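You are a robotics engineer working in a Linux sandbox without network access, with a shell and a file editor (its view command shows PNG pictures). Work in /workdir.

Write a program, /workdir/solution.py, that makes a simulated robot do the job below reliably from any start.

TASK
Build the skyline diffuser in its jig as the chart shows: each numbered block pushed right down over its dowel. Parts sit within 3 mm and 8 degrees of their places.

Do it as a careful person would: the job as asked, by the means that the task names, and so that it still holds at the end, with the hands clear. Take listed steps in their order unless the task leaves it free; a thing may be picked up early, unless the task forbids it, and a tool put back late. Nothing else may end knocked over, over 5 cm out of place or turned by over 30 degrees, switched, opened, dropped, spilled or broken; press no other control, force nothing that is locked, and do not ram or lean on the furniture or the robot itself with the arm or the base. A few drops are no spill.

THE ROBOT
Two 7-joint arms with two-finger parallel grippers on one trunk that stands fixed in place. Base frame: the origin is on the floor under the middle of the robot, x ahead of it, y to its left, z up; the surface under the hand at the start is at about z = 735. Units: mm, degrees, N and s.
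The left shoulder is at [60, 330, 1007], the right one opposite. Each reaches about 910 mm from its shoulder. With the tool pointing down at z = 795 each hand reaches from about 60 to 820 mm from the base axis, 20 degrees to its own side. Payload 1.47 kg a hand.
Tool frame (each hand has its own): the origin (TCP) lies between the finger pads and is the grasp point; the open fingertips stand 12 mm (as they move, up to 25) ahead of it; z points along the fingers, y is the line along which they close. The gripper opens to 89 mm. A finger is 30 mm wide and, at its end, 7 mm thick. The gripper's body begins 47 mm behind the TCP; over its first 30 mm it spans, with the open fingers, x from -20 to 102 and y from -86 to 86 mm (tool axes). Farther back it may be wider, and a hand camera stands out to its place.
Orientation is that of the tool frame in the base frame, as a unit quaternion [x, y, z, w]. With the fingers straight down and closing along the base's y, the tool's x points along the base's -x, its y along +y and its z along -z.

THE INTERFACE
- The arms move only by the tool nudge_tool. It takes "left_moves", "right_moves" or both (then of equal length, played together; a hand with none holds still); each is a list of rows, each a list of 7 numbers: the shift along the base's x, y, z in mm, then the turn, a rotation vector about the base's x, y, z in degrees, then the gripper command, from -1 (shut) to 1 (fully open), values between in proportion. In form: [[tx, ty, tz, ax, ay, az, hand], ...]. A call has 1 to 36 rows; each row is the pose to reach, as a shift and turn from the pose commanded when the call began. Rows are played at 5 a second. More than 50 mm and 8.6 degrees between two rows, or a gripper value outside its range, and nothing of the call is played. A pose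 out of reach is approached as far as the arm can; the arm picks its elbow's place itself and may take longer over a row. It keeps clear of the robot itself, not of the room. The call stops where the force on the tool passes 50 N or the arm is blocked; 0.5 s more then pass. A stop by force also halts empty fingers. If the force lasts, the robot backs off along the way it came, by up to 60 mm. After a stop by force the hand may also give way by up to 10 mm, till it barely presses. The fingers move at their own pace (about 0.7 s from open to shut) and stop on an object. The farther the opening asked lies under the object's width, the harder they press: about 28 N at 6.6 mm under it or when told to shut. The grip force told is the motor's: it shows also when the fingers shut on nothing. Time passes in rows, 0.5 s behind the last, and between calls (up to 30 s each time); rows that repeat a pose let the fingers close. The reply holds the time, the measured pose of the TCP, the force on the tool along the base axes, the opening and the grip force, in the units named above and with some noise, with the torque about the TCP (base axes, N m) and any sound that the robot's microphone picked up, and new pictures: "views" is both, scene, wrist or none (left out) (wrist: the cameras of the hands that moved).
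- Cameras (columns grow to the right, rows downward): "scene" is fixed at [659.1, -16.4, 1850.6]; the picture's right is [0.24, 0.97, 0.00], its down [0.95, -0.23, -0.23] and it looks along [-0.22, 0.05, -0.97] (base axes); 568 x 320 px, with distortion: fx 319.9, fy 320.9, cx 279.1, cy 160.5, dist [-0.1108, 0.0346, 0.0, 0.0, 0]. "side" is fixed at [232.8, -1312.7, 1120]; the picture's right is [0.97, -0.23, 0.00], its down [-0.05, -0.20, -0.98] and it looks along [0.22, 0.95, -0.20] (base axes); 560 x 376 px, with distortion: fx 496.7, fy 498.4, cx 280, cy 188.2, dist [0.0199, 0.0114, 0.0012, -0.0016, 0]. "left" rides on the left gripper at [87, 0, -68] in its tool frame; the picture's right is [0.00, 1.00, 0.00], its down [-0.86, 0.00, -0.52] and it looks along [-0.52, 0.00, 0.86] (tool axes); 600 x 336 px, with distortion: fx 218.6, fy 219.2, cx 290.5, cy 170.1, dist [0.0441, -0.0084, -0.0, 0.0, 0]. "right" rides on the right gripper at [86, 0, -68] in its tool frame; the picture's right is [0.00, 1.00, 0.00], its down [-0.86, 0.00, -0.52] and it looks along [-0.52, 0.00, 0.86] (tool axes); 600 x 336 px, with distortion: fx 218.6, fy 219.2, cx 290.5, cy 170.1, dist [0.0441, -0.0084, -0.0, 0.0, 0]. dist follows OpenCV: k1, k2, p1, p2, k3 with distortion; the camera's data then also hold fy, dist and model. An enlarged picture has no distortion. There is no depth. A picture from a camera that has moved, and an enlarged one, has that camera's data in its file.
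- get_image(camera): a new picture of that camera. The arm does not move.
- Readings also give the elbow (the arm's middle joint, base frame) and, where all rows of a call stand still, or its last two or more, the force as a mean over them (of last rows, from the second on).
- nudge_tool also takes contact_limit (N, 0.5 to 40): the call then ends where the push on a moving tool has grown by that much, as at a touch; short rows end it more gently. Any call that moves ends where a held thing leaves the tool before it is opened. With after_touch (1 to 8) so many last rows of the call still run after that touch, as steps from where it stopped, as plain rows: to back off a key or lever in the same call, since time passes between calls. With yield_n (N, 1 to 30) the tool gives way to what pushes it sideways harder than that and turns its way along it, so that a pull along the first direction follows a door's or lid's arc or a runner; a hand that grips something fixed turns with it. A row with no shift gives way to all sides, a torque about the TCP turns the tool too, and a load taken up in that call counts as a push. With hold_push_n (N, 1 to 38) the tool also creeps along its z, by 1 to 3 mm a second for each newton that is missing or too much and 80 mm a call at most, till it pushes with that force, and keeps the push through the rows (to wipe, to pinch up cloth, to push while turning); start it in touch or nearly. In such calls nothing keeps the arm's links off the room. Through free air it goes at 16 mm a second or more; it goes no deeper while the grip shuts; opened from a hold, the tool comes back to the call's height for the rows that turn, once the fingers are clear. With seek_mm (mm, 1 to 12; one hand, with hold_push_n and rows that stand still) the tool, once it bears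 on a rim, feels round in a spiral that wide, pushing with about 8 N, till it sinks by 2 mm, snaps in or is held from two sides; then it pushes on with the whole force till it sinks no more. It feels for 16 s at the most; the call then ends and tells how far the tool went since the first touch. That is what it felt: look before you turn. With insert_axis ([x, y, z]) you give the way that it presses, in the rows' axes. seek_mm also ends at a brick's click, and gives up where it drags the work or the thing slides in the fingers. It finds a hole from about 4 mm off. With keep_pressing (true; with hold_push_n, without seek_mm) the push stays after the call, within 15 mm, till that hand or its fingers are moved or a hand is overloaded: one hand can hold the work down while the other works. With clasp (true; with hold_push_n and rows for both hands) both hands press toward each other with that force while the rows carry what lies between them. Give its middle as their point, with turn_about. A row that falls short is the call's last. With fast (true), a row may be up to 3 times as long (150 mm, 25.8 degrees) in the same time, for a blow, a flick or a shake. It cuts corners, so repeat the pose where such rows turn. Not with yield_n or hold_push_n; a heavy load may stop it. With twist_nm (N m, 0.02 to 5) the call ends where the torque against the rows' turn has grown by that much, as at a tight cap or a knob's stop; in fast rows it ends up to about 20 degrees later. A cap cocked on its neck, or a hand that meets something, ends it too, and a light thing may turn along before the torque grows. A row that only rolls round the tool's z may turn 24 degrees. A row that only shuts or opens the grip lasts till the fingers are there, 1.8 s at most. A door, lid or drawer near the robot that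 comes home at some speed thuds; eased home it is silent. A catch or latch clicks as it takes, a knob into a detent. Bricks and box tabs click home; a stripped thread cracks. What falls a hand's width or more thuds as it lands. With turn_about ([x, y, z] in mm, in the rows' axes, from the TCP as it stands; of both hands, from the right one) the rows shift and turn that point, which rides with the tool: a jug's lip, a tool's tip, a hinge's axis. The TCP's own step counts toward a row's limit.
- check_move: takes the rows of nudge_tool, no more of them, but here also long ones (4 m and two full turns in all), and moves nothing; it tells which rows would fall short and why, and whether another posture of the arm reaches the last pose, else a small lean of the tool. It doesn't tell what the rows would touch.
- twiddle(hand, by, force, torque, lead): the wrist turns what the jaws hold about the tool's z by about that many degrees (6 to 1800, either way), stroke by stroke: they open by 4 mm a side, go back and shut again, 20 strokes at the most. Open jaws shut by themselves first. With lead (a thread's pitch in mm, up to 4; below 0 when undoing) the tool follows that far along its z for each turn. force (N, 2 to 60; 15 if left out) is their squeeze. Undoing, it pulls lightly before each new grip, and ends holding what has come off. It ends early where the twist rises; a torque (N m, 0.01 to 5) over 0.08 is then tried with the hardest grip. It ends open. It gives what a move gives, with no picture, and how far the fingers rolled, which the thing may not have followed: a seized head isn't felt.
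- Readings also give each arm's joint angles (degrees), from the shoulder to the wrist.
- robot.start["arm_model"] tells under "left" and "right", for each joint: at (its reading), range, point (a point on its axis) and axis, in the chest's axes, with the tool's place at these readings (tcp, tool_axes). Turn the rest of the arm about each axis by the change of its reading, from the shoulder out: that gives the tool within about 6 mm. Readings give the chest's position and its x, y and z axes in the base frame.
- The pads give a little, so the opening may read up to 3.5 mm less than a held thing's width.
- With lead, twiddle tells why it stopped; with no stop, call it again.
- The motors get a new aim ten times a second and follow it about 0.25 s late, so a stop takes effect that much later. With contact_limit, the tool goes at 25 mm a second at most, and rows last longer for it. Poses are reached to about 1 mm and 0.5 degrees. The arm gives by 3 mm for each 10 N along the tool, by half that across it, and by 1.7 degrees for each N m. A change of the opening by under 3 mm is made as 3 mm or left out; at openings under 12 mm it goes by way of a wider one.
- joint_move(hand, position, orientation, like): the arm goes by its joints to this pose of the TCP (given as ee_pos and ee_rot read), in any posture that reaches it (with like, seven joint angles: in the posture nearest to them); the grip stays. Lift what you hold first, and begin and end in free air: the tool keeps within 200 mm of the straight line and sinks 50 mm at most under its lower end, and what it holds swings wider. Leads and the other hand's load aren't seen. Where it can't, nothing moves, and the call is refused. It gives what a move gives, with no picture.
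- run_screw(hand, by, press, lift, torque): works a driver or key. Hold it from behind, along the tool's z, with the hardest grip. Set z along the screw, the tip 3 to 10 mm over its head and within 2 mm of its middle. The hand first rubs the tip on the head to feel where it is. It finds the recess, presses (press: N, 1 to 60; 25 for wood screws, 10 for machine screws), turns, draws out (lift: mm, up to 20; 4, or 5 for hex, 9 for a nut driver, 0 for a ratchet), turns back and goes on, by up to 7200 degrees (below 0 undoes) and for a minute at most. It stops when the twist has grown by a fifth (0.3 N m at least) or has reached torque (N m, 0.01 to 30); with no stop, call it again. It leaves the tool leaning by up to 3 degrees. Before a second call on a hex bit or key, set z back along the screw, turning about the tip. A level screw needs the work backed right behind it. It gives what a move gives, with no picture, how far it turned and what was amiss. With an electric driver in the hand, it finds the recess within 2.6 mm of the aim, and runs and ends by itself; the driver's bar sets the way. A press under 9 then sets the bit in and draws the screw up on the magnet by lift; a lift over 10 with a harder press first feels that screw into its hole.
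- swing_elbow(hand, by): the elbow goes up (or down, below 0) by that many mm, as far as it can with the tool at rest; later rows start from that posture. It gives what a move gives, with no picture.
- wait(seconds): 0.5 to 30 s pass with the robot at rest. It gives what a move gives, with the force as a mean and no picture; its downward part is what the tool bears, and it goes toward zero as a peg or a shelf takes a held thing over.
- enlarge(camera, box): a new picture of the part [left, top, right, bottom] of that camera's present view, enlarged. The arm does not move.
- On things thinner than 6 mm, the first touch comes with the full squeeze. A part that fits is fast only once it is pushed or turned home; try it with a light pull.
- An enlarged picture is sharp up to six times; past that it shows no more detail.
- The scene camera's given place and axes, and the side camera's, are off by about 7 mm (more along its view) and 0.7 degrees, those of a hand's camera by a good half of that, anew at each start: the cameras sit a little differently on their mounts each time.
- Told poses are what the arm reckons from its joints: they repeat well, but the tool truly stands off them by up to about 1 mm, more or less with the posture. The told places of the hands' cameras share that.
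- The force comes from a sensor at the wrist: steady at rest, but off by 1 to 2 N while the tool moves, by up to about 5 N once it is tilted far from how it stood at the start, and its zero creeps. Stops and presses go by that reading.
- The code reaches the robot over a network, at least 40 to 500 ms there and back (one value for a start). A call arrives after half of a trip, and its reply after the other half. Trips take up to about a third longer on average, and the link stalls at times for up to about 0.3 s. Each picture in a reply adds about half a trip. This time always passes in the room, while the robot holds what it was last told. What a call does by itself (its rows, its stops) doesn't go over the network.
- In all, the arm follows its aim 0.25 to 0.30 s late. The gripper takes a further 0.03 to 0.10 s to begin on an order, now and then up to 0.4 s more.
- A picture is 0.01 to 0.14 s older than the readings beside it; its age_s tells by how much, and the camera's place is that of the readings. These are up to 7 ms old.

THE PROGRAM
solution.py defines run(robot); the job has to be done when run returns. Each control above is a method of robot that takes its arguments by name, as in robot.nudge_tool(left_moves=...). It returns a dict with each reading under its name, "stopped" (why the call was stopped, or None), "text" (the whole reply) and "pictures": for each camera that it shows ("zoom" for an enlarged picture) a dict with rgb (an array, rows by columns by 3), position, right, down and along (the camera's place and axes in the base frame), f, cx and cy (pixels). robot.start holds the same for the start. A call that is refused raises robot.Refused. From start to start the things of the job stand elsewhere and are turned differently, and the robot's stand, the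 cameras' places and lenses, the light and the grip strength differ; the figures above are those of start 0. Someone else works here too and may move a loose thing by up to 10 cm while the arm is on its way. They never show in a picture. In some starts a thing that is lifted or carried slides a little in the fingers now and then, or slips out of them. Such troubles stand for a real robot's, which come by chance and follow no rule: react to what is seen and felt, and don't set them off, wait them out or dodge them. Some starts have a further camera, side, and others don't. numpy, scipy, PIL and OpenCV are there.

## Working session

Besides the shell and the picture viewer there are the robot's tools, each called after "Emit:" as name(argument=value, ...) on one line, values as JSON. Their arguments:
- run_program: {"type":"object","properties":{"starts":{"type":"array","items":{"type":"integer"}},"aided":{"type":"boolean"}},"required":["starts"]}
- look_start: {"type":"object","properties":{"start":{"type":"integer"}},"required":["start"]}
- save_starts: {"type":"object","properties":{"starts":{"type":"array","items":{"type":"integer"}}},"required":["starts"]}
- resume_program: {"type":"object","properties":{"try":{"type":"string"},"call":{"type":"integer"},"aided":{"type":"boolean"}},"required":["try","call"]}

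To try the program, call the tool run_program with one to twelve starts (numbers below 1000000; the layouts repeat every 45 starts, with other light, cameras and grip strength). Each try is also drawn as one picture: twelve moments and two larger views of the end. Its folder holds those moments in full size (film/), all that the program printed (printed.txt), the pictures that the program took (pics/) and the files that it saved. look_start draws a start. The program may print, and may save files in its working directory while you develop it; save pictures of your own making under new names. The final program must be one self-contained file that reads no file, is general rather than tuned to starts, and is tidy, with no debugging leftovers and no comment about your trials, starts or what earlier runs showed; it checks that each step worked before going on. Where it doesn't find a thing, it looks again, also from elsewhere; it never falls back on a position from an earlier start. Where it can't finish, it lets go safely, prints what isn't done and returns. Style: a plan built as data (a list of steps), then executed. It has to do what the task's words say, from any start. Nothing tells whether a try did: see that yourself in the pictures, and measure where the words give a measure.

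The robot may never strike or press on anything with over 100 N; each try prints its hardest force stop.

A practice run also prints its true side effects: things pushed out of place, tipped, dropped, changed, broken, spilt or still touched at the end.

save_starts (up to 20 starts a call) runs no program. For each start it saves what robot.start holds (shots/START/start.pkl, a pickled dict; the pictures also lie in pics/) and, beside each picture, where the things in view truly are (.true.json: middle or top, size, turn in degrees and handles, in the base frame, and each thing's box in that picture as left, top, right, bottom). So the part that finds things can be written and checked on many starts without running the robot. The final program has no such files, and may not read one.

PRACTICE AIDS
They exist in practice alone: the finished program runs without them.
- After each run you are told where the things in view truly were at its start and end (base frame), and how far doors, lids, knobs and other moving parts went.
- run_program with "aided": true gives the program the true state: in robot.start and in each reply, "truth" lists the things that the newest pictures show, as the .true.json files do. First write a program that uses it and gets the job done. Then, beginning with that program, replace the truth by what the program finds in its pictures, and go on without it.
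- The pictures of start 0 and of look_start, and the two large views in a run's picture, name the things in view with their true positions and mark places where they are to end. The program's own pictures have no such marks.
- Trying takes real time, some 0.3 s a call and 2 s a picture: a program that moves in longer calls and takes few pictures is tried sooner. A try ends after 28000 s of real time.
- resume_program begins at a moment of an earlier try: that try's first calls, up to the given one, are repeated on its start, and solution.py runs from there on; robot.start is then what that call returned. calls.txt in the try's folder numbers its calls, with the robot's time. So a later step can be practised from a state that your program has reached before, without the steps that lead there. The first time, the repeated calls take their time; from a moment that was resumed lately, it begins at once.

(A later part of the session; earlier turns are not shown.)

```bash
cd /workdir && ls && wc -l src/*.py && cat dev/build.sh && cat dev/show.sh && ls runs | tail -30
```

```text
__pycache__
dev
pics
runs
shots
solution.py
src
start0
tmp
  248 src/10_core.py
   67 src/20_view.py
   78 src/30_board.py
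  140 src/40_disc.py
   40 src/45_chart.py
   20 src/47_held.py
  164 src/50_room.py
  222 src/55_fallen.py
  144 src/60_plan.py
  419 src/70_job.py
 1542 total
#!/bin/bash
# usage: build.sh [prob count]
cd /workdir; cat src/*.py dev/logwrap.py | sed "s/^_DROPS=(0.0,0)/_DROPS=(${1:-0.0},${2:-0})/" > solution.py; python3 -m py_compile solution.py && echo built
#!/bin/bash
# interesting lines of a run
for r in "$@"; do echo "== $r"; grep -v -E "board \[|is off by|again from|unwind|lean [0-9]+>[0-9]+ from .*\[-?0\. +-?0\. +1\.\] to .*\[-?0\. +-?0\. +1\.\]" $r/out.txt | cut -c1-170; done
014_start3
014_start4
014_start6
014_start7
014_start8
014_start9
015_start11
015_start13
015_start14
015_start16
015_start17
015_start18
015_start20
015_start21
015_start22
015_start23
016_start17
017_start17
018_start12
018_start17
019_start24
019_start25
019_start28
019_start29
019_start30
019_start32
019_start33
019_start34
019_start35
019_start36
```

```bash
cd /workdir && cat src/10_core.py src/20_view.py
```

```text
"""Builds the skyline diffuser: each numbered block goes over its dowel, as the chart shows.

Units are mm, degrees and N. A pose is a 4 x 4 matrix in the base frame. A block's own frame
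lies in its middle, with z toward its number. The board's frame lies on its top, in the middle
of the dowels, with x away from the brass plate.
"""
import copy
import itertools
from collections import namedtuple

import cv2
import numpy as np
from scipy.optimize import least_squares
from scipy.spatial.transform import Rotation

HANDS = ("left", "right")
NUMBERS = range(1, 13)
TABLE = 735.0
BLOCK_WIDTH = 40.0
BOARD_THICKNESS = 12.0
DOWEL_HEIGHT = 12.0
DOWEL_PITCH = 42.0
# Row by row from the back, each from the left: the order in which the chart is read.
DOWELS = np.array([[(1 - row) * DOWEL_PITCH, (1.5 - column) * DOWEL_PITCH, 0.0]
                   for row in range(3) for column in range(4)])
UP = np.array([0.0, 0.0, 1.0])
FULLY_OPEN = 89.0
OPENING = 58.0


class Trouble(Exception):
    """A step could not be done."""


# ---------------------------------------------------------------------------- geometry

def height_of(number):
    return 20.0 + 10.0 * number


def half_size(number):
    return np.array([BLOCK_WIDTH, BLOCK_WIDTH, height_of(number)]) / 2


def frame(position=(0, 0, 0), turn=(0, 0, 0)):
    """The pose with this position and rotation vector."""
    pose = np.eye(4)
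    pose[:3, :3] = Rotation.from_rotvec(np.array(turn, float), degrees=True).as_matrix()
    pose[:3, 3] = position
    return pose


def turn_of(matrix):
    return Rotation.from_matrix(matrix[..., :3, :3]).as_rotvec(degrees=True)


def apply(pose, points):
    return np.asarray(points, float) @ pose[:3, :3].T + pose[:3, 3]


def inverse(pose):
    return np.linalg.inv(pose)


def shifted(pose, shift):
    moved = np.array(pose)
    moved[..., :3, 3] += shift
    return moved


def at_height(pose, z):
    return shifted(pose, UP * (z - pose[2, 3]))


def length(vectors):
    return np.linalg.norm(vectors, axis=-1)


def unit(vectors):
    return vectors / np.maximum(length(vectors), 1e-9)[..., None]


def wrap(angle, period=360.0):
    return (angle + period / 2) % period - period / 2


def bearing(vectors):
    return np.degrees(np.arctan2(vectors[..., 1], vectors[..., 0]))


def lean_of(pose):
    """How far the z of a pose leans from the vertical."""
    return np.degrees(np.arccos(np.clip(pose[2, 2], -1, 1)))


def difference(a, b):
    """Distance and angle between two poses."""
    return length(a[:3, 3] - b[:3, 3]), length(turn_of(a @ inverse(b)))


FINGERS_DOWN = frame(turn=(180, 0, 0))


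def tool_pose(position, heading, tilt):
    """Fingers down and camera toward `heading`; a tilt swings the fingers toward the camera."""
    return frame(position, UP * heading) @ FINGERS_DOWN @ frame(turn=(0, tilt, 0))


def heading_of(poses):
    """The turn of tool poses about the vertical, whatever their tilt."""
    quaternion = Rotation.from_matrix((poses @ FINGERS_DOWN)[..., :3, :3]).as_quat()
    return wrap(2 * np.degrees(np.arctan2(quaternion[..., 2], quaternion[..., 3])))


def raised(tool, height):
    """A tool pose drawn back upward, in the plane between its fingers."""
    return shifted(tool, unit(UP - tool[2, 1] * tool[:3, 1]) * height)


# ---------------------------------------------------------------------------- the arms

PLAIN_JOINTS = [0, -40, 0, 135, 0, 70, 0]


class Stopped(Trouble):
    """A move through free air ended early."""


class Arm:
    """One arm with its gripper. It keeps track of the pose that it was last told."""

    def __init__(self, robot, side):
        self.robot, self.side = robot, side
        self.sign = 1 if side == "left" else -1
        self.shoulder = np.add(robot.start["chest position"],
                               robot.start["arm_model"][side]["point"][0])
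        self.note(robot.start)
        self.aim = self.pose
        self.opening = self.width
        self.lens = robot.start["pictures"][side]
        self.mount = inverse(self.pose) @ camera_pose(self.lens)
        self.mount_error = np.eye(4)
        self.board = None
        self.sightings = []
        self.failures = []

    def note(self, reply):
        self.pose = frame(reply[self.side + "_ee_pos"])
        self.pose[:3, :3] = Rotation.from_quat(reply[self.side + "_ee_rot"]).as_matrix()
        self.width = reply[self.side + "_gripper_width"]
        self.joints = np.array(reply[self.side + "_joint angles"])

    @property
    def holds_block(self):
        return self.opening == 0 and abs(self.width - BLOCK_WIDTH) < 3

    @property
    def wound(self):
        """Whether the elbow has drifted far aside, or the wrist has turned over."""
        return abs(self.joints[[0, 2, 4]]).max() > 75 or self.joints[5] < -45

    def outward(self, poses):
        return bearing(poses[..., :3, 3] - self.shoulder)

    def twist(self, poses):
        """The camera's side against the arm's own direction: about the last joint's angle."""
        return wrap(heading_of(poses) - self.outward(poses))

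    def line(self, start, end, pace):
        """Poses from start to end, `pace` apart, that keep off the end stop of the last joint."""
        headings = [self.outward(pose) + self.twist(pose) for pose in (start, end)]
        if abs(self.twist(start)) > 150:
            headings[0] += 360 * round((self.sign * self.joints[6] - self.twist(start)) / 360)
        if difference(start, end)[1] < 30:
            headings[1] = headings[0] + wrap(headings[1] - headings[0])
        ends = [np.r_[pose[:3, 3], heading, turn_of(inverse(tool_pose(0, heading, 0)) @ pose)]
                for pose, heading in zip((start, end), headings)]
        change = ends[1] - ends[0]
        turn = abs(change[3]) + length(change[4:])
        count = int(np.ceil(max(length(change[:3]) / pace, turn / 7.5, 1)))
        return [tool_pose(v[:3], v[3], 0) @ frame(turn=v[4:])
                for v in np.linspace(ends[0], ends[1], count + 1)[1:]]

    def route(self, corners, pace=40):
        """Poses from the present aim through the corners, with a pause at each."""
        poses = []
        for start, end in zip([self.aim] + corners, corners):
            if max(difference(start, end)) > 0.05:
                poses += self.line(start, end, pace) + [end]
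        return poses or [corners[-1]]

    def rows(self, poses):
        grip = float(np.clip(2 * self.opening / FULLY_OPEN - 1, -1, 1))
        return {self.side + "_moves": [
            [*(pose[:3, 3] - self.aim[:3, 3]).tolist(),
             *turn_of(pose @ inverse(self.aim)).tolist(), grip] for pose in poses]}

    def can_follow(self, corners):
        poses = self.route(corners)
        spread = np.linspace(0, len(poses) - 1, min(len(poses), 36)).round().astype(int)
        reply = self.robot.check_move(**self.rows([poses[index] for index in spread]))
        return "fall short" not in reply["text"]

    def play(self, poses, **options):
        """Goes through the poses. Returns why the robot stopped short, or None."""
        while poses:
            batch = list(itertools.takewhile(lambda pose: difference(pose, self.aim)[1] < 160,
                                             poses[:36]))
            poses = poses[len(batch):]
            reply = self.robot.nudge_tool(**self.rows(batch), views="none", **options)
            self.note(reply)
            if reply["stopped"]:
                self.aim = self.pose
                return reply["stopped"]
            self.aim = batch[-1]
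        return None

    def go(self, *corners, pace=40):
        """Moves through free air."""
        for route in (corners, corners[-1:]):
            stopped = self.play(self.route(list(route), pace))
            if stopped:
                raise Stopped(stopped)
            off, angle = difference(self.pose, self.aim)
            if off < 1.3 and angle < 1:
                error = turn_of(self.pose @ inverse(self.aim))
                self.aim = (frame(0.7 * self.aim[:3, 3] + 0.3 * self.pose[:3, 3], 0.3 * error)
                            @ shifted(self.aim, -self.aim[:3, 3]))
                return
            self.aim = self.pose
        if off > 4 or angle > 3:
            raise Stopped(f"the {self.side} hand fell short by {off:.0f} mm")

    def unwind(self, pose):
        """Goes to a pose by the joints, into a plain posture. Returns whether that worked."""
        try:
            reply = self.robot.joint_move(
                hand=self.side, position=pose[:3, 3].tolist(), like=PLAIN_JOINTS,
                orientation=Rotation.from_matrix(pose[:3, :3]).as_quat().tolist())
        except self.robot.Refused:
            return False
        self.note(reply)
        self.aim = self.pose
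        return not reply["stopped"]

    def set_opening(self, opening):
        self.opening = opening
        self.play([self.aim] * 2)


# ---------------------------------------------------------------------------- pictures

def camera_pose(picture):
    u, _, v = np.linalg.svd(np.column_stack([picture[axis] for axis in ("right", "down", "along")]))
    pose = frame(picture["position"])
    pose[:3, :3] = u @ v
    return pose


class View:
    """A picture without distortion, and where its camera stood."""

    def __init__(self, picture, arm):
        self.rgb = np.ascontiguousarray(picture["rgb"])
        self.f, self.middle = picture["f"], np.array([picture["cx"], picture["cy"]]) - 0.5
        self.told = camera_pose(picture)
        self.pose = self.told @ arm.mount_error
        self.tool = self.told @ inverse(arm.mount)

    @property
    def eye(self):
        return self.pose[:3, 3]

    def project(self, points, pose=None):
        seen = apply(inverse(self.pose if pose is None else pose), points)
        return self.middle + self.f * seen[..., :2] / np.maximum(seen[..., 2:], 1e-3)

    def rays(self, pixels):
        flat = (np.asarray(pixels, float) - self.middle) / self.f
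        return flat @ self.pose[:3, :2].T + self.pose[:3, 2]

    def on_level(self, pixels, z):
        rays = self.rays(pixels)
        return self.eye + rays * (z - self.eye[2]) / rays[..., 2:]

    def shows(self, points, margin=2):
        pixels = self.project(points)
        return ((pixels > margin) & (pixels < np.array(self.rgb.shape[1::-1]) - 1 - margin)).all(-1)


def sample(image, pixels):
    """The image's values at a two-dimensional array of pixels."""
    pixels = np.asarray(pixels, np.float32)
    return cv2.remap(image, pixels[..., 0], pixels[..., 1], cv2.INTER_LINEAR,
                     borderMode=cv2.BORDER_REPLICATE)


def camera_at(arm, eye, heading, tilt):
    """The tool pose that has the hand's camera at a point."""
    tool = tool_pose((0, 0, 0), heading, tilt)
    return shifted(tool, eye - (tool @ arm.mount)[:3, 3])


def photograph(arm, around=None):
    """A picture by the hand's camera, of all that it sees or enlarged about some points."""
    rows, columns = arm.lens["rgb"].shape[:2]
    box = np.array([0, 0, columns, rows])
    if around is not None:
        pixels = View(arm.lens, arm).project(around, arm.pose @ arm.mount).reshape(-1, 2)
        middle = (pixels.min(0) + pixels.max(0)) / 2
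        half = np.maximum(np.ptp(pixels, axis=0) / 2 + 6, 28)
        middle = np.clip(middle, 28, box[2:] - 28)
        box = np.clip(np.r_[middle - half, middle + half], 0, np.tile(box[2:], 2))
    reply = arm.robot.enlarge(camera=arm.side, box=[int(edge) for edge in box])
    return View(reply["pictures"]["zoom"], arm)
```

```bash
cd /workdir && cat src/70_job.py
```

```text
# ---------------------------------------------------------------------------- the job

SAFE_HEIGHT = 1060.0
# Camera places: x and y from the board's middle (y to the arm's own side), z and the tilt.
TABLE_STATIONS = ((-90, 280, 1150, 31), (60, 280, 1150, 31), (-20, 60, 1150, 31),
                  (-20, 440, 1150, 31), (-200, 150, 1120, 31))
CHART_STATIONS = ((40, 190, 1150, 43), (-40, 190, 1150, 55), (-90, 120, 1130, 60),
                  (-40, 330, 1150, 55))


class Load:
    """A block in a hand: its pose in the tool's frame, and that of its disc as last seen."""

    def __init__(self, arm, number, held):
        self.arm, self.number, self.held = arm, number, held
        self.disc = held @ frame(UP * height_of(number) / 2)

    @property
    def pose(self):
        return self.arm.pose @ self.held

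    def tool_for(self, pose):
        return pose @ inverse(self.held)

    def sight(self):
        """A close look at the block: the picture, and its disc or None."""
        view = photograph(self.arm, top_corners(self.number, self.pose, 8))
        return view, held_disc(view, self.number, self.held)

    def check(self):
        """Makes sure that the block is still held, and follows any slide in the fingers."""
        if not self.arm.holds_block:
            raise Stopped(f"block {self.number} left the fingers")
        if not shows_disc(inverse(self.held), self.number):
            return
        view, disc = self.sight()
        if disc is None:
            print("  disc not seen")  # DEBUG
            return
        now = inverse(view.tool) @ disc.pose
        angle = np.degrees(np.cross(self.disc[:3, 2], now[:3, 2])[1])
        if length((now - self.disc)[:3, 3]) > 0.8 or abs(angle) > 1:
            print(f"  slid {(now - self.disc)[:3, 3].round(1)} {angle:.1f}")  # DEBUG
            self.held = (frame(now[:3, 3] * (1, 0, 1), (0, angle, 0))
                         @ frame(self.disc[:3, 3] * (-1, 0, -1)) @ self.held)
            self.disc = now


class Job:
    def __init__(self, robot):
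        self.arms = [Arm(robot, side) for side in HANDS]
        self.board = None
        self.room = None
        self.seats = {}
        self.ranges = {}

    # ---- getting about

    def crossing(self, arm, end):
        """The corners of a way for an empty hand."""
        z = max(arm.aim[2, 3], end[2, 3])
        return ((self.room and self.room.way(arm, arm.aim, end, slack=6))
                or [at_height(arm.aim, z), at_height(end, z), end])

    def park(self, arm):
        """Takes a hand to its resting place, and the arm into a plain posture."""
        rest = tool_pose((330, arm.sign * 430, SAFE_HEIGHT + 20), 0, 15)
        if difference(arm.aim, rest)[0] > 5:
            arm.play(arm.route(self.crossing(arm, rest)))
        if abs(arm.joints - PLAIN_JOINTS).max() > 25 and arm.pose[2, 3] > SAFE_HEIGHT - 50:
            print("unwind", arm.side, arm.joints.round())  # DEBUG
            any(arm.unwind(shifted(rest, (x, 0, x / 4))) for x in (0, 100, 60, 140))
        if difference(arm.pose, rest)[0] > 2:
            arm.aim = arm.pose
            arm.go(*self.crossing(arm, rest))

    def travel(self, arm, end, onward=()):
        """Takes an empty hand to a pose, if the arm can get there and on through `onward`."""
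        for other in self.arms:
            if other is not arm:
                self.park(other)
        if arm.wound or not arm.can_follow([*self.crossing(arm, end), *onward]):
            self.park(arm)
            if not arm.can_follow([*self.crossing(arm, end), *onward]):
                print("cannot follow", arm.side, end[:3, 3].round())  # DEBUG
                return False
        arm.go(*self.crossing(arm, end))
        return True

    def visit(self, stations):
        """Takes the hands' cameras to places over the table, and yields their pictures."""
        for arm, (x, y, z, tilt) in stations:
            eye = at_height(self.board, z)[:3, 3] + (x, arm.sign * y, 0)
            if self.travel(arm, camera_at(arm, eye, 0, tilt)):
                yield photograph(arm)

    def clear_hands(self):
        for arm in self.arms:
            arm.opening = OPENING
            self.park(arm)

    # ---- finding things

    def find_board(self):
        for (x, y), arm in itertools.product(((480, 300), (560, 180), (420, 180), (620, 320)),
                                             self.arms):
            if self.travel(arm, tool_pose((x, arm.sign * y, SAFE_HEIGHT), 0, 31)):
                self.board = find_board(photograph(arm))
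                if self.board is not None:
                    return
        raise Trouble("the board was not found")

    def calibrate(self, arm):
        """Looks at the dowels from two sides, and from nearer as the hand rolls about its axis."""
        for tilt, distance in ((24, 205), (16, 230), (30, 240)):
            aimed = tool_pose(self.board[:3, 3], arm.outward(self.board), tilt)
            for aside, back, roll in ((100, 80, 0), (-100, 80, 0), (0, 0, -100), (0, 0, 0),
                                      (0, 0, 100)):
                if not self.travel(arm, aimed @ frame((0, aside * arm.sign, -distance - back),
                                                      UP * roll * arm.sign)):
                    continue
                view = photograph(arm, apply(self.board, DOWELS * (1.7, 1.4, 0)))
                pixels = dowel_pixels(view, self.board)
                if pixels is not None:
                    arm.sightings.append(Sighting(True, np.eye(4), 0.5 if back else 0.25,
                                                  DOWEL_MIDDLES, [view], [pixels]))
            if len(arm.sightings) >= 5:
                calibrate(arm, self.board)
                self.board = arm.board
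                print(arm.side, "board", arm.board[:3, 3].round(1), turn_of(arm.board).round(2), "mount", arm.mount_error[:3, 3].round(1), turn_of(arm.mount_error).round(2))  # DEBUG
                return
        raise Trouble(f"the {arm.side} hand's camera did not make out the dowels")

    def read_chart(self):
        for view in self.visit((arm, station) for station in CHART_STATIONS
                               for arm in self.arms[::-1]):
            chart = read_chart(view)
            if chart:
                numbers, pose = chart
                self.seats = {number: frame(dowel + UP * height_of(number) / 2)
                              for number, dowel in zip(numbers, DOWELS)}
                self.room = Room(self.board, pose)
                return
        raise Trouble("the chart could not be read")

    def look(self, view):
        """Notes where the upright blocks in a picture are. Returns their discs by number."""
        room, seen = self.room, {}
        for disc in upright_blocks(view, white_outlines(view)):
            number, top = disc.number, disc.pose[:3, 3]
            away = length(top - view.eye)
            known = room.blocks.get(number)
            levels = room.floors(top) + height_of(number)
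            if known is not None and lean_of(known) < 4 and abs(known[2, 3] + height_of(number) / 2 - levels).min() > 4:
                levels = np.append(levels, known[2, 3] + height_of(number) / 2)
            level = levels[abs(levels - top[2]).argmin()]
            if abs(level - top[2]) > 3 + 0.05 * away:
                continue
            pose = frame(view.on_level(view.project(top), level) - UP * height_of(number) / 2,
                         UP * bearing(disc.pose[:3, 0]))
            seen[number] = disc
            moved = np.inf if known is None else difference(known, pose)[0]
            if number in room.seated and moved < 30:
                continue
            if moved > 4 + 0.04 * away or away < 1.2 * self.ranges.get(number, np.inf):
                if known is not None and moved > 15: print("moved", number, known[:3, 3].round(), pose[:3, 3].round(), round(away))  # DEBUG
                room.blocks[number], self.ranges[number] = pose, away
                room.seated.discard(number)
        return seen

    def find_blocks(self):
        """Looks over the table until every block is accounted for."""
        room, views, seen = self.room, [], set()
        if not room.missing:
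            return
        for view in self.visit((arm, station) for stations in (TABLE_STATIONS[:2], TABLE_STATIONS[2:])
                               for arm in self.arms[::-1] for station in stations):
            views.append(view)
            seen |= set(self.look(view))
            if not room.missing:
                break
        if room.missing:
            room.forget(set(NUMBERS) - seen)
        while room.missing:
            self.find_fallen(views)
        if not room.spots:
            room.mark_spots()

    def look_around(self, point):
        """Pictures of a place from above, and from all sides that a camera can get to."""
        views = []
        sides = [frame(turn=UP * angle)[:3, 0] for angle in range(0, 360, 60)] + [0 * UP]
        for arm in sorted(self.arms, key=lambda arm: length(arm.shoulder - point)):
            for index, side in enumerate(sides):
                tool = None if side is None else viewpoint(self.room, arm, point, side)
                if tool is not None and self.travel(arm, tool):
                    views.append(photograph(arm, point + CUBE * (100, 100, 40)))
                    sides[index] = None
        return views

    def find_fallen(self, views):
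        """Finds one of the missing blocks by its outline, whichever way it lies."""
        room, count = self.room, len(self.room.missing)
        clues = [clue_from(view, room) for view in views]
        for near in likely_places(clues, room)[:4]:
            close = self.look_around(near)
            views += close
            for view in close:
                self.look(view)
            if len(room.missing) < count:
                return
            found = close and fallen_block([clue_from(view, room) for view in close], room, near)
            if found:
                room.blocks[found.number] = found.pose
                self.ranges.pop(found.number, None)
                return
        raise Trouble(f"blocks {room.missing} were not found")

    def confirm(self, arm, number):
        """Looks closely at a block, and forgets it if it isn't there. Returns picture and disc."""
        room, pose = self.room, self.room.blocks[number]
        self.ranges.pop(number, None)
        readable = lean_of(pose) < 4 and not room.hides(number, apply(arm.pose, EYE))
        view = photograph(arm, top_corners(number, pose, 12) if readable
                          else apply(pose @ block_box(number, 40), CUBE))
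        disc = self.look(view).get(number)
        if disc is None and (readable or not stands_as_known(view, room, number)):
            print("  not confirmed", number)  # DEBUG
            room.forget([number])
        return view, disc

    # ---- handling blocks

    def take(self, move):
        """Grips a block. Returns the load, or None if things are not as they were planned."""
        number, arm, room = move.number, move.arm, self.room
        planned = room.blocks[number]
        grasp = planned @ move.grip
        way = room.way(arm, grasp, move.goal @ move.grip, number, inverse(move.grip))
        if not self.travel(arm, raised(grasp, HOVER), [grasp, *way]):
            arm.failures += [grasp, move.goal @ move.grip]
            return None
        self.look(photograph(arm))
        if difference(room.blocks[number], planned)[0] > 12:
            return None
        above = self.confirm(arm, number)
        pose = room.blocks.get(number, AWAY)
        grasp = pose @ move.grip
        distance, angle = difference(pose, planned)
        if distance > 12 or angle > 15 or not room.admits(arm, grasp, number):
            return None

        load = Load(arm, number, inverse(move.grip))
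        watched = (above[1] is not None and shows_disc(move.grip, number)
                   and not room.hides(number, apply(grasp, EYE)))
        arm.go(raised(grasp, 55), pace=15)
        free = not arm.play(arm.route([grasp], pace=5), contact_limit=8)
        if free and watched:
            before = load.sight()
            free = before[1] is not None and length((before[1].pose - above[1].pose)[:3, 3]) < 6
        if free:
            arm.set_opening(0)
            if arm.holds_block:
                if watched:
                    self.measure_grip(load, pose, above, before)
                return load
            arm.set_opening(OPENING)
        print("  not taken", number, free, arm.width)  # DEBUG
        arm.failures.append(grasp)
        arm.go(raised(arm.aim, HOVER), pace=20)
        self.confirm(arm, number)
        return None

    def measure_grip(self, load, pose, above, before):
        """Refines the camera's seat and the load's pose from looks at a block as it was taken."""
        arm, top = load.arm, UP * height_of(load.number) / 2
        after, disc = load.sight()
        if disc is None:
            return
        tool, in_camera = after.tool, inverse(after.pose) @ disc.pose
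        rims = [view.project(seen.pose[:3, 3] + RIM) for view, seen in (above, before, (after, disc))]
        centred = tool @ frame(apply(inverse(tool), disc.pose[:3, 3]) * (1, 0, 1))
        on_table = abs(apply(pose, -top)[2] - TABLE) < 0.5
        arm.sightings += [
            Sighting(False, frame(apply(pose, top)), (5, 5, 0.5 if on_table else 5), RIM,
                     [above[0], before[0]], rims[:2]),
            Sighting(False, centred, (5, 0.25, 5), RIM @ tool[:3, :3], [after], rims[2:])]
        calibrate(arm, arm.board)
        load.disc = arm.mount @ arm.mount_error @ in_camera
        pitch = turn_of(inverse(tool) @ pose @ inverse(load.held))[1]
        held = frame(turn=(0, pitch, 0)) @ load.held
        rise = on_table * (apply(pose, top)[2] - apply(tool, load.disc[:3, 3])[2])
        load.held = shifted(held, (load.disc[:3, 3] + rise * tool[2, :3] - apply(held, top)) * (1, 0, 1))

    def insert(self, load, goal):
        """Lowers a held block over its dowel and pushes it right down."""
        arm, tops, aways = load.arm, [], []
        for other in self.room.seated:
            apart = (self.seats[load.number] - self.seats[other])[:3, 3] * (1, 1, 0)
            if length(apart) < 1.5 * DOWEL_PITCH:
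                tops.append(height_of(other))
                aways.append(self.board[:3, :3] @ apart / DOWEL_PITCH / (1 if length(apart) < 50 else 3))
        tops, aways = np.array(tops), np.reshape(aways, (-1, 3))
        bias = 1.5 * np.clip(aways.sum(0), -1, 1)

        def rise():
            return load.pose[2, 3] - goal[2, 3]

        arm.go(shifted(load.tool_for(goal), bias + UP * min(rise(), max([*tops, 14]) + 15)), pace=20)
        for _ in range(6):
            load.check()
            seat = load.tool_for(goal)
            corners = [shifted(seat, UP * z + (bias if z > 20 else 0))
                       for z in (rise(), 22, 16, -8) if z <= rise()]
            arm.play(arm.route(corners, pace=5), contact_limit=12)
            if 1.5 < rise() < DOWEL_HEIGHT + 4:
                print(f"  again from {rise():.1f}")  # DEBUG
                arm.play(arm.route([shifted(seat, -UP * 8)], pace=3), contact_limit=15)
            if rise() > 1.5:
                load.check()
            if 2.5 < rise() < DOWEL_HEIGHT + 4:
                print(f"  seek from {rise():.1f}")  # DEBUG
                arm.play([arm.aim] * 3, hold_push_n=15, seek_mm=5, insert_axis=[0, 0, -1])
                arm.aim = arm.pose
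                load.check()
            if rise() < 2.5:
                return
            print(f"  stuck at {rise():.1f}")  # DEBUG
            bias = bias + 1.2 * aways[abs(tops - rise()) < 4].sum(0)
            arm.go(shifted(arm.aim, UP * 12))
        raise Stopped(f"block {load.number} did not go down over its dowel")

    def put_down(self, load, goal):
        """Lowers a held block until it touches what it is to stand on."""
        arm = load.arm
        arm.go(shifted(load.tool_for(goal), UP * 25), pace=20)
        load.check()
        arm.go(shifted(load.tool_for(goal), UP * 18), pace=20)
        arm.play(arm.route([shifted(load.tool_for(goal), -UP * 14)], pace=3), contact_limit=5)

    def deliver(self, load, goal, lower):
        """Carries a block to a pose and lowers it. Returns whether that went as it should."""
        arm = load.arm
        way = self.room.way(arm, arm.aim, load.tool_for(goal), load.number, load.held, slack=6)
        try:
            if way:
                arm.go(*way[:2], pace=30)
                lower(load, goal)
                return True
        except Stopped as stop:
            print(f"Block {load.number}: {stop}")
        if arm.holds_block:
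            arm.failures.append(load.tool_for(goal))
        return False

    def make(self, move):
        """Carries a move out. A block that can't be brought to its goal goes back."""
        number, arm, room = move.number, move.arm, self.room
        load = self.take(move)
        if load is None:
            return
        seating = difference(move.goal, self.board @ self.seats[number])[0] < 1
        goal = arm.board @ inverse(self.board) @ move.goal if seating else move.goal
        if not self.deliver(load, goal, self.insert if seating else self.put_down):
            seating, goal = False, room.blocks[number]
            if not (arm.holds_block and self.deliver(load, goal, self.put_down)):
                self.let_go(arm)
                room.forget(NUMBERS)
                return
        arm.set_opening(OPENING)
        room.blocks[number] = goal
        arm.go(raised(arm.aim, HOVER), pace=20)
        view, disc = self.confirm(arm, number)
        if seating and disc is not None:
            own = inverse(goal) @ room.blocks[number]
            print(f"  {number} is off by {own[:3, 3].round(1)} {bearing(own[:3, 0]):.1f}")  # DEBUG
            if length(own[:3, 3]) < 4 and abs(bearing(own[:3, 0])) < 5:
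                room.seated.add(number)
                top = self.seats[number] @ frame(UP * height_of(number) / 2)
                arm.sightings.append(Sighting(True, top, 0.6, RIM, [view],
                                              [view.project(disc.pose[:3, 3] + RIM)]))

    def let_go(self, arm):
        """Sets down what a hand still holds on whatever is under it, and lifts the hand."""
        if arm.holds_block:
            arm.play(arm.route([at_height(arm.aim, TABLE)], pace=5), contact_limit=5)
            arm.set_opening(OPENING)
        arm.play(arm.route([at_height(arm.aim, max(arm.aim[2, 3], TABLE + 230))], pace=30))
        arm.opening = OPENING

    def seat(self, number):
        """Moves blocks until this one is seen to sit right down over its dowel."""
        for _ in range(20):
            if number in self.room.seated:
                return
            self.find_blocks()
            move = next_move(self.room, self.arms, number, self.board @ self.seats[number])
            if move is None:
                raise Trouble(f"no way was found to bring block {number} to its dowel")
            print(f"move {move.number} {move.arm.side} cost {move.cost:.0f} lean {lean_of(self.room.blocks[move.number] @ move.grip @ FINGERS_DOWN):.0f}>{lean_of(move.goal @ move.grip @ FINGERS_DOWN):.0f} from {self.room.blocks[move.number][:3, 3].round()} {self.room.blocks[move.number][:3, 2].round(1)} to {move.goal[:3, 3].round()} {move.goal[:3, 2].round(1)}")  # DEBUG
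            self.make(move)
        raise Trouble(f"block {number} did not go down over its dowel")


def run(robot):
    job = Job(robot)
    plan = [("get the hands ready", job.clear_hands, ()), ("find the board", job.find_board, ())]
    plan += [(f"set up the {arm.side} camera", job.calibrate, (arm,)) for arm in job.arms]
    plan += [("read the chart", job.read_chart, ()), ("find the blocks", job.find_blocks, ())]
    plan += [(f"seat block {number}", job.seat, (number,)) for number in NUMBERS]
    plan += [("take the hands away", job.clear_hands, ())]
    for index, (name, step, arguments) in enumerate(plan):
        try:
            step(*arguments)
        except Trouble as trouble:
            print(f"Stopped: {trouble}. Not done:", ", ".join(name for name, _, _ in plan[index:]))
            return
```

```bash
cd /workdir && cat src/50_room.py src/60_plan.py
```

```text
# ---------------------------------------------------------------------------- keeping clear

FINGERTIP = 24.0
PAD_HALF_WIDTH = 16.0
WRIST_BACK, WRIST_OFFSET, REACH = 247.0, 76.0, 632.0
MOST_TWIST, MOST_LEAN = 135.0, 62.0


def box(x, y, z):
    """A box, as the matrix that maps the cube of side 2 onto it."""
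    limits = np.sort(np.array([x, y, z], float))
    return frame(limits.mean(1)) @ np.diag([*np.ptp(limits, axis=1) / 2, 1])


def block_box(number, margin=0.0):
    return np.diag([*half_size(number) + margin, 1])


FINGERS = np.array([box((-x, x), (side * 20, side * y), z) for side in (-1, 1) for x, y, z in (
    (PAD_HALF_WIDTH, OPENING / 2 + 7, (-17, FINGERTIP)), (8.5, OPENING / 2 + 14, (-17, 16)),
    (15, 50, (-47, -17)), (7, 64, (-47, -29)), (7, 78, (-60, -38)))])
BODY = np.array([box((-24, 30), (-53, 53), (-100, -47)), box((-39, 39), (-52, 52), (-160, -100)),
                 box((-58, -33), (-18, 18), (-122, -82)), box((76, 110), (-18, 18), (-100, -64)),
                 box((36, 85), (-8, 8), (-128, -88)), box((-40, 40), (-40, 40), (-260, -155))])
HAND = np.concatenate([FINGERS, BODY])


def overlaps(ours, theirs):
    """For each of their boxes, whether one of ours cuts it."""
    apart = ours[:, None, :3, 3] - theirs[:, :3, 3]
    spans = abs(ours[:, None, :3, :3]).sum(-1) + abs(theirs[:, :3, :3]).sum(-1)
    i, j = np.nonzero((abs(apart) < spans).all(-1))
    a, b = ours[i, :3, :3].swapaxes(1, 2), theirs[j, :3, :3].swapaxes(1, 2)
    axes = unit(np.hstack([a, b, np.cross(a[:, :, None], b[:, None]).reshape(-1, 9, 3)]))
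    spans = abs(axes @ np.hstack([a, b]).swapaxes(1, 2)).sum(-1)
    cut = (abs(axes @ apart[i, j, :, None])[..., 0] <= spans + 0.01).all(1)
    return np.isin(range(len(theirs)), j[cut])


def wrists(arm, poses):
    """Where the wrist's middle lies for tool poses, and the way to it from the tool's axis."""
    along = poses[:, :3, 2]
    back = poses[:, :3, 3] - WRIST_BACK * along
    inward = unit(np.cross(along, np.cross(arm.shoulder - 200 * UP - back, along)))
    return back + WRIST_OFFSET * inward, inward


def stretch(arm, poses):
    return length(wrists(arm, np.array(poses))[0] - arm.shoulder).max()


def reaches(arm, pose):
    return (lean_of(pose @ FINGERS_DOWN) < MOST_LEAN and abs(arm.twist(pose)) < MOST_TWIST
            and stretch(arm, [pose]) < REACH)


def arm_boxes(arm, poses, parts=HAND):
    """The boxes that the hand, the wrist and the forearm fill at these tool poses."""
    poses = np.array(poses)
    middle, inward = wrists(arm, poses)
    to_elbow = unit(arm.shoulder + 60 * UP - middle)
    limbs = []
    for centre, way, other, halves in (
            (middle - inward * WRIST_OFFSET / 2, inward, poses[:, :3, 2], (98, 60, 60, 1)),
            (middle + to_elbow * 150, to_elbow, UP, (150, 55, 55, 1))):
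        across = unit(np.cross(other, way))
        limb = np.tile(np.eye(4), (len(poses), 1, 1))
        limb[:, :3] = np.dstack([way, across, np.cross(way, across), centre])
        limbs.append(limb * halves)
    return np.concatenate([(poses[:, None] @ parts).reshape(-1, 4, 4), *limbs])


def column(pose, height):
    """Poses on the way up from a tool pose."""
    return [raised(pose, z) for z in np.linspace(0, height, int(height / 15) + 2)]


class Room:
    """What stands on the table: the fixed things, and the blocks where they were last seen."""

    def __init__(self, board, chart):
        self.board = board
        self.table = box((-2000, 2000), (-2000, 2000), (0, TABLE - 2))
        self.chart = chart @ box((-150, 275), (-170, 175), (-10, 0))
        self.fixed = np.array([
            shifted(self.table, UP * 6),
            board @ box((-111, 91), (-113, 113), (-BOARD_THICKNESS, 4)),
            board @ box((-49, 49), (-70, 70), (0, DOWEL_HEIGHT + 2)),
            board @ box((175, 600), (-900, 900), (-BOARD_THICKNESS, 263)),
            chart @ box((-160, 285), (-220, 185), (-200, 14))])
        self.blocks = {}
        self.seated = set()
        self.spots = []

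    def mark_spots(self):
        """Notes places on the table to put a block aside, within the area that the blocks take up."""
        own = apply(inverse(self.board), [pose[:3, 3] for pose in self.blocks.values()])
        low, high = own.min(0), own.max(0)
        self.spots = [apply(self.board, (x, y, -BOARD_THICKNESS))
                      for x in np.linspace(low[0], high[0], 8) for y in np.linspace(low[1], high[1], 21)]

    @property
    def missing(self):
        return [number for number in NUMBERS if number not in self.blocks]

    def forget(self, numbers):
        self.blocks = {number: pose for number, pose in self.blocks.items()
                       if number in self.seated or number not in numbers}

    def changed(self, poses):
        """The room as it would be with some blocks elsewhere."""
        room = copy.copy(self)
        room.blocks = {**self.blocks, **poses}
        return room

    def floors(self, point):
        """The heights on which a block may stand under a point."""
        if (abs(apply(inverse(self.board), point)[:2] + (11, 0)) > (100, 112)).any():
            return np.array([TABLE])
        return TABLE + BOARD_THICKNESS + np.array([0, DOWEL_HEIGHT])

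    def obstacles(self, without=None, margin=0.0):
        """The fixed things and all blocks but one. A missing block may be anywhere."""
        anywhere = [shifted(self.table, UP * 190)] if self.missing else []
        return np.array([*self.fixed, *anywhere] + [
            pose @ block_box(number, margin + (2.5 if number in self.seated else 5))
            for number, pose in self.blocks.items() if number != without])

    def admits(self, arm, tool, number):
        """Whether the hand can come straight down to this pose at a block."""
        return (reaches(arm, tool) and not overlaps(
            arm_boxes(arm, column(tool, 150)), self.obstacles(number)).any())

    def has_room(self, number, pose):
        """Whether a block can come straight down to this pose without meeting a loose one."""
        shaft = np.array([shifted(pose, UP * z) @ block_box(number, 2) for z in range(0, 200, 25)])
        return not any(overlaps(shaft, (other_pose @ block_box(other))[None]).any()
                       for other, other_pose in self.blocks.items()
                       if other != number and other not in self.seated)

    def hides(self, number, eye):
        """Whether other blocks hide a block's disc from this point."""
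        rim = apply(self.blocks[number], RIM * 1.2 + UP * height_of(number) / 2)
        points = np.linspace(np.broadcast_to(eye, rim.shape), rim, 40)
        return any((abs(apply(inverse(pose), points)) < half_size(other) + 3).all(-1).any()
                   for other, pose in self.blocks.items() if other != number)

    def way(self, arm, start, end, number=None, held=None, slack=0.0):
        """The corners of the lowest free way, up, across and down; `held` is the load's pose."""
        obstacles = self.obstacles(number, margin=12)
        parts, lowest = HAND, min(start[2, 3], end[2, 3])
        if held is not None:
            parts = np.concatenate([HAND, [held @ block_box(number, 5 - slack)]])
            lowest = max(start[2, 3], end[2, 3]) + 28
        for z in np.arange(lowest, 1130, 8 - slack):
            up, over = (at_height(pose, max(z, pose[2, 3])) for pose in (start, end))
            across = [up] + arm.line(up, over, 15)
            if stretch(arm, across) > max(REACH, stretch(arm, [start])) + 2 + slack:
                return None
            if not overlaps(arm_boxes(arm, across, parts), obstacles).any():
                return [up, over, end]
        return None


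# ---------------------------------------------------------------------------- choosing moves

TILTS = (0, 15, -15, 30, -30, 45, -45, 60)
DEPTHS = {34: 0, 24: 7, 15: 25}     # how far the fingers reach under a block's top, and its cost
HOVER = 80.0
EYE = (87, 0, -68)
MOST_COST = 190
QUARTERS = [frame(turn=UP * angle) for angle in (0, 90, 180, 270)]
AWAY = frame(-UP * 1000)
# How a block may be put down on its way to its seat, from the last stage back: upright, lying
# with its number toward the robot, and lying as it comes from standing on its head.
STAGES = [[frame(turn=UP * yaw) @ frame(turn=(0, pitch, 0)) for yaw in yaws] for pitch, yaws in (
    (0, (0, 45)), (90, (180, 135, -135, 90, -90)), (90, (90, -90, 45, -45, 0)))]

# `grip` is the tool's pose in the block's frame, `goal` the block's pose when it is let go.
Take = namedtuple("Take", "cost arm grip")
Move = namedtuple("Move", "cost number arm grip goal")


def grips(number, pose):
    """The ways to take a block from above, as it stands or lies: each with its cost."""
    for rest in AXIS_TURNS:
        if lean_of(pose @ rest) > 55 or abs(rest[2, 1]) > 0.5:
            continue
        half_length, _, half_height = abs(half_size(number) @ rest[:3, :3])
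        offsets = (0, half_length - 18, 18 - half_length) if half_length > 21 else (0,)
        for tilt, depth, offset in itertools.product(TILTS, DEPTHS, offsets):
            rise = (FINGERTIP / 2 * np.cos(np.radians(tilt))
                    + PAD_HALF_WIDTH * np.sin(np.radians(abs(tilt))))
            grip = (rest @ tool_pose((offset, 0, half_height - depth + rise), 0, tilt)
                    @ frame((0, 0, -FINGERTIP / 2)))
            if not overlaps(grip @ BODY, block_box(number, 3)[None]).any():
                yield DEPTHS[depth] + abs(tilt - 5) / 4 + 20 * (tilt > 45) + abs(offset) / 5, grip


def strain(arm, tool):
    """The cost of a tool pose that is near the limits of the arm, or has failed before."""
    failures = sum(distance < 25 and angle < 10 for distance, angle
                   in (difference(tool, failed) for failed in arm.failures))
    return (max(abs(arm.twist(tool)) - 90, 0) / 6 + max(abs(stretch(arm, [tool]) - 430) - 130, 0) / 5
            + 100 * failures)


def shows_disc(grip, number):
    """Whether the hand's camera faces the disc of the block that it holds."""
    return unit(apply(grip, EYE) - UP * height_of(number) / 2)[2] > 0.25


def takes(room, arms, number):
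    """The ways in which a block can be taken where it is."""
    pose, options = room.blocks[number], []
    for (cost, grip), arm in itertools.product(grips(number, pose), arms):
        tool = pose @ grip
        if room.admits(arm, tool, number) and stretch(arm, [raised(tool, HOVER)]) < REACH:
            blind = any(room.hides(number, apply(raised(tool, z), EYE)) for z in (0, HOVER))
            options.append(Take(cost + strain(arm, tool) + 40 * blind, arm, grip))
    return options


def best_move(room, number, options, place):
    """The cheapest of the takes that can also put the block in a place, with any side ahead."""
    start = room.blocks[number]
    moves = [Move(cost + strain(arm, goal @ grip) + difference(start, goal)[1] / 40,
                  number, arm, grip, goal)
             for goal in place @ QUARTERS for cost, arm, grip in options
             if reaches(arm, goal @ grip)]
    for move in sorted(moves, key=lambda move: move.cost):
        if room.admits(move.arm, move.goal @ move.grip, number) and room.way(
                move.arm, start @ move.grip, move.goal @ move.grip, number, inverse(move.grip)):
            return move
    return None


def free_places(room, number, rests):
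    """Poses on the free table for a block that is turned as one of `rests`, the best first."""
    others = [pose[:2, 3] for other, pose in room.blocks.items() if other != number]
    obstacles = room.obstacles(number)[1:]
    places = []
    for spot, (rank, rest) in itertools.product(room.spots, enumerate(rests)):
        place = shifted(rest, spot + UP * (abs(rest[2, :3]) @ half_size(number)))
        if not overlaps(place @ block_box(number, 20)[None], obstacles).any():
            elbow_room = min([length(spot[:2] - other) for other in others] + [150])
            way = length(spot[:2] - room.blocks[number][:2, 3])
            places.append((way / 4 + abs(spot[0] - 480) / 3 - elbow_room + 8 * rank, rank, place))
    chosen = []
    for _, rank, place in sorted(places, key=lambda entry: entry[0]):
        if all(rank != other_rank or length((place - other)[:3, 3]) > 60
               for other_rank, other in chosen):
            chosen.append((rank, place))
    return [place for _, place in chosen]


def aside_move(room, number, options, rests, helps):
    """A move to a free place on the table, such that `helps` holds for the room after it."""
    options = [option for option in options if any(
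        lean_of(rest @ quarter @ option.grip @ FINGERS_DOWN) < MOST_LEAN
        for rest in rests for quarter in QUARTERS)]
    places = free_places(room, number, rests) if options else []
    moves = (best_move(room, number, options, place) for place in places)
    return next((move for move in itertools.islice(filter(None, moves), 8)
                 if move.cost < MOST_COST and helps(room.changed({number: move.goal}))), None)


def own_move(room, arms, number, seat, stages=len(STAGES)):
    """The next move of a block toward its seat: straight there, or to where it is taken anew."""
    options, move = takes(room, arms, number), None
    if lean_of(room.blocks[number]) < 4:
        move = best_move(room, number, [option for option in options
                                        if shows_disc(option.grip, number)], seat)
    for stage, rests in enumerate(STAGES[:stages]):
        if move and move.cost < MOST_COST:
            return move
        move = aside_move(room, number, options, rests,
                          lambda after: own_move(after, arms, number, seat, stage))
    return move if move and move.cost < MOST_COST else None


def direct_move(room, arms, number, seat):
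    """The next move of a block toward its seat, if there is room for it and the hand there."""
    seatable = room.has_room(number, seat) and any(
        shows_disc(option.grip, number) for option in takes(room.changed({number: seat}), arms, number))
    return own_move(room, arms, number, seat) if seatable else None


def next_move(room, arms, number, seat):
    """The next move for a block; where others leave it no room, one of those goes aside."""
    move = direct_move(room, arms, number, seat)
    if move:
        return move
    loose = sorted(set(room.blocks) - room.seated - {number}, key=lambda other: min(
        length((room.blocks[other] - pose)[:2, 3]) for pose in (room.blocks[number], seat)))
    for count in (1, 2, 3):
        for others in itertools.combinations(loose[:5], count):
            if not direct_move(room.changed(dict.fromkeys(others, AWAY)), arms, number, seat):
                continue
            for other, rests in itertools.product(others, STAGES):
                gone = dict.fromkeys(set(others) - {other}, AWAY)
                move = aside_move(room, other, takes(room, arms, other), rests,
                                  lambda after: direct_move(after.changed(gone), arms, number, seat))
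                if move:
                    return move
    return None
```

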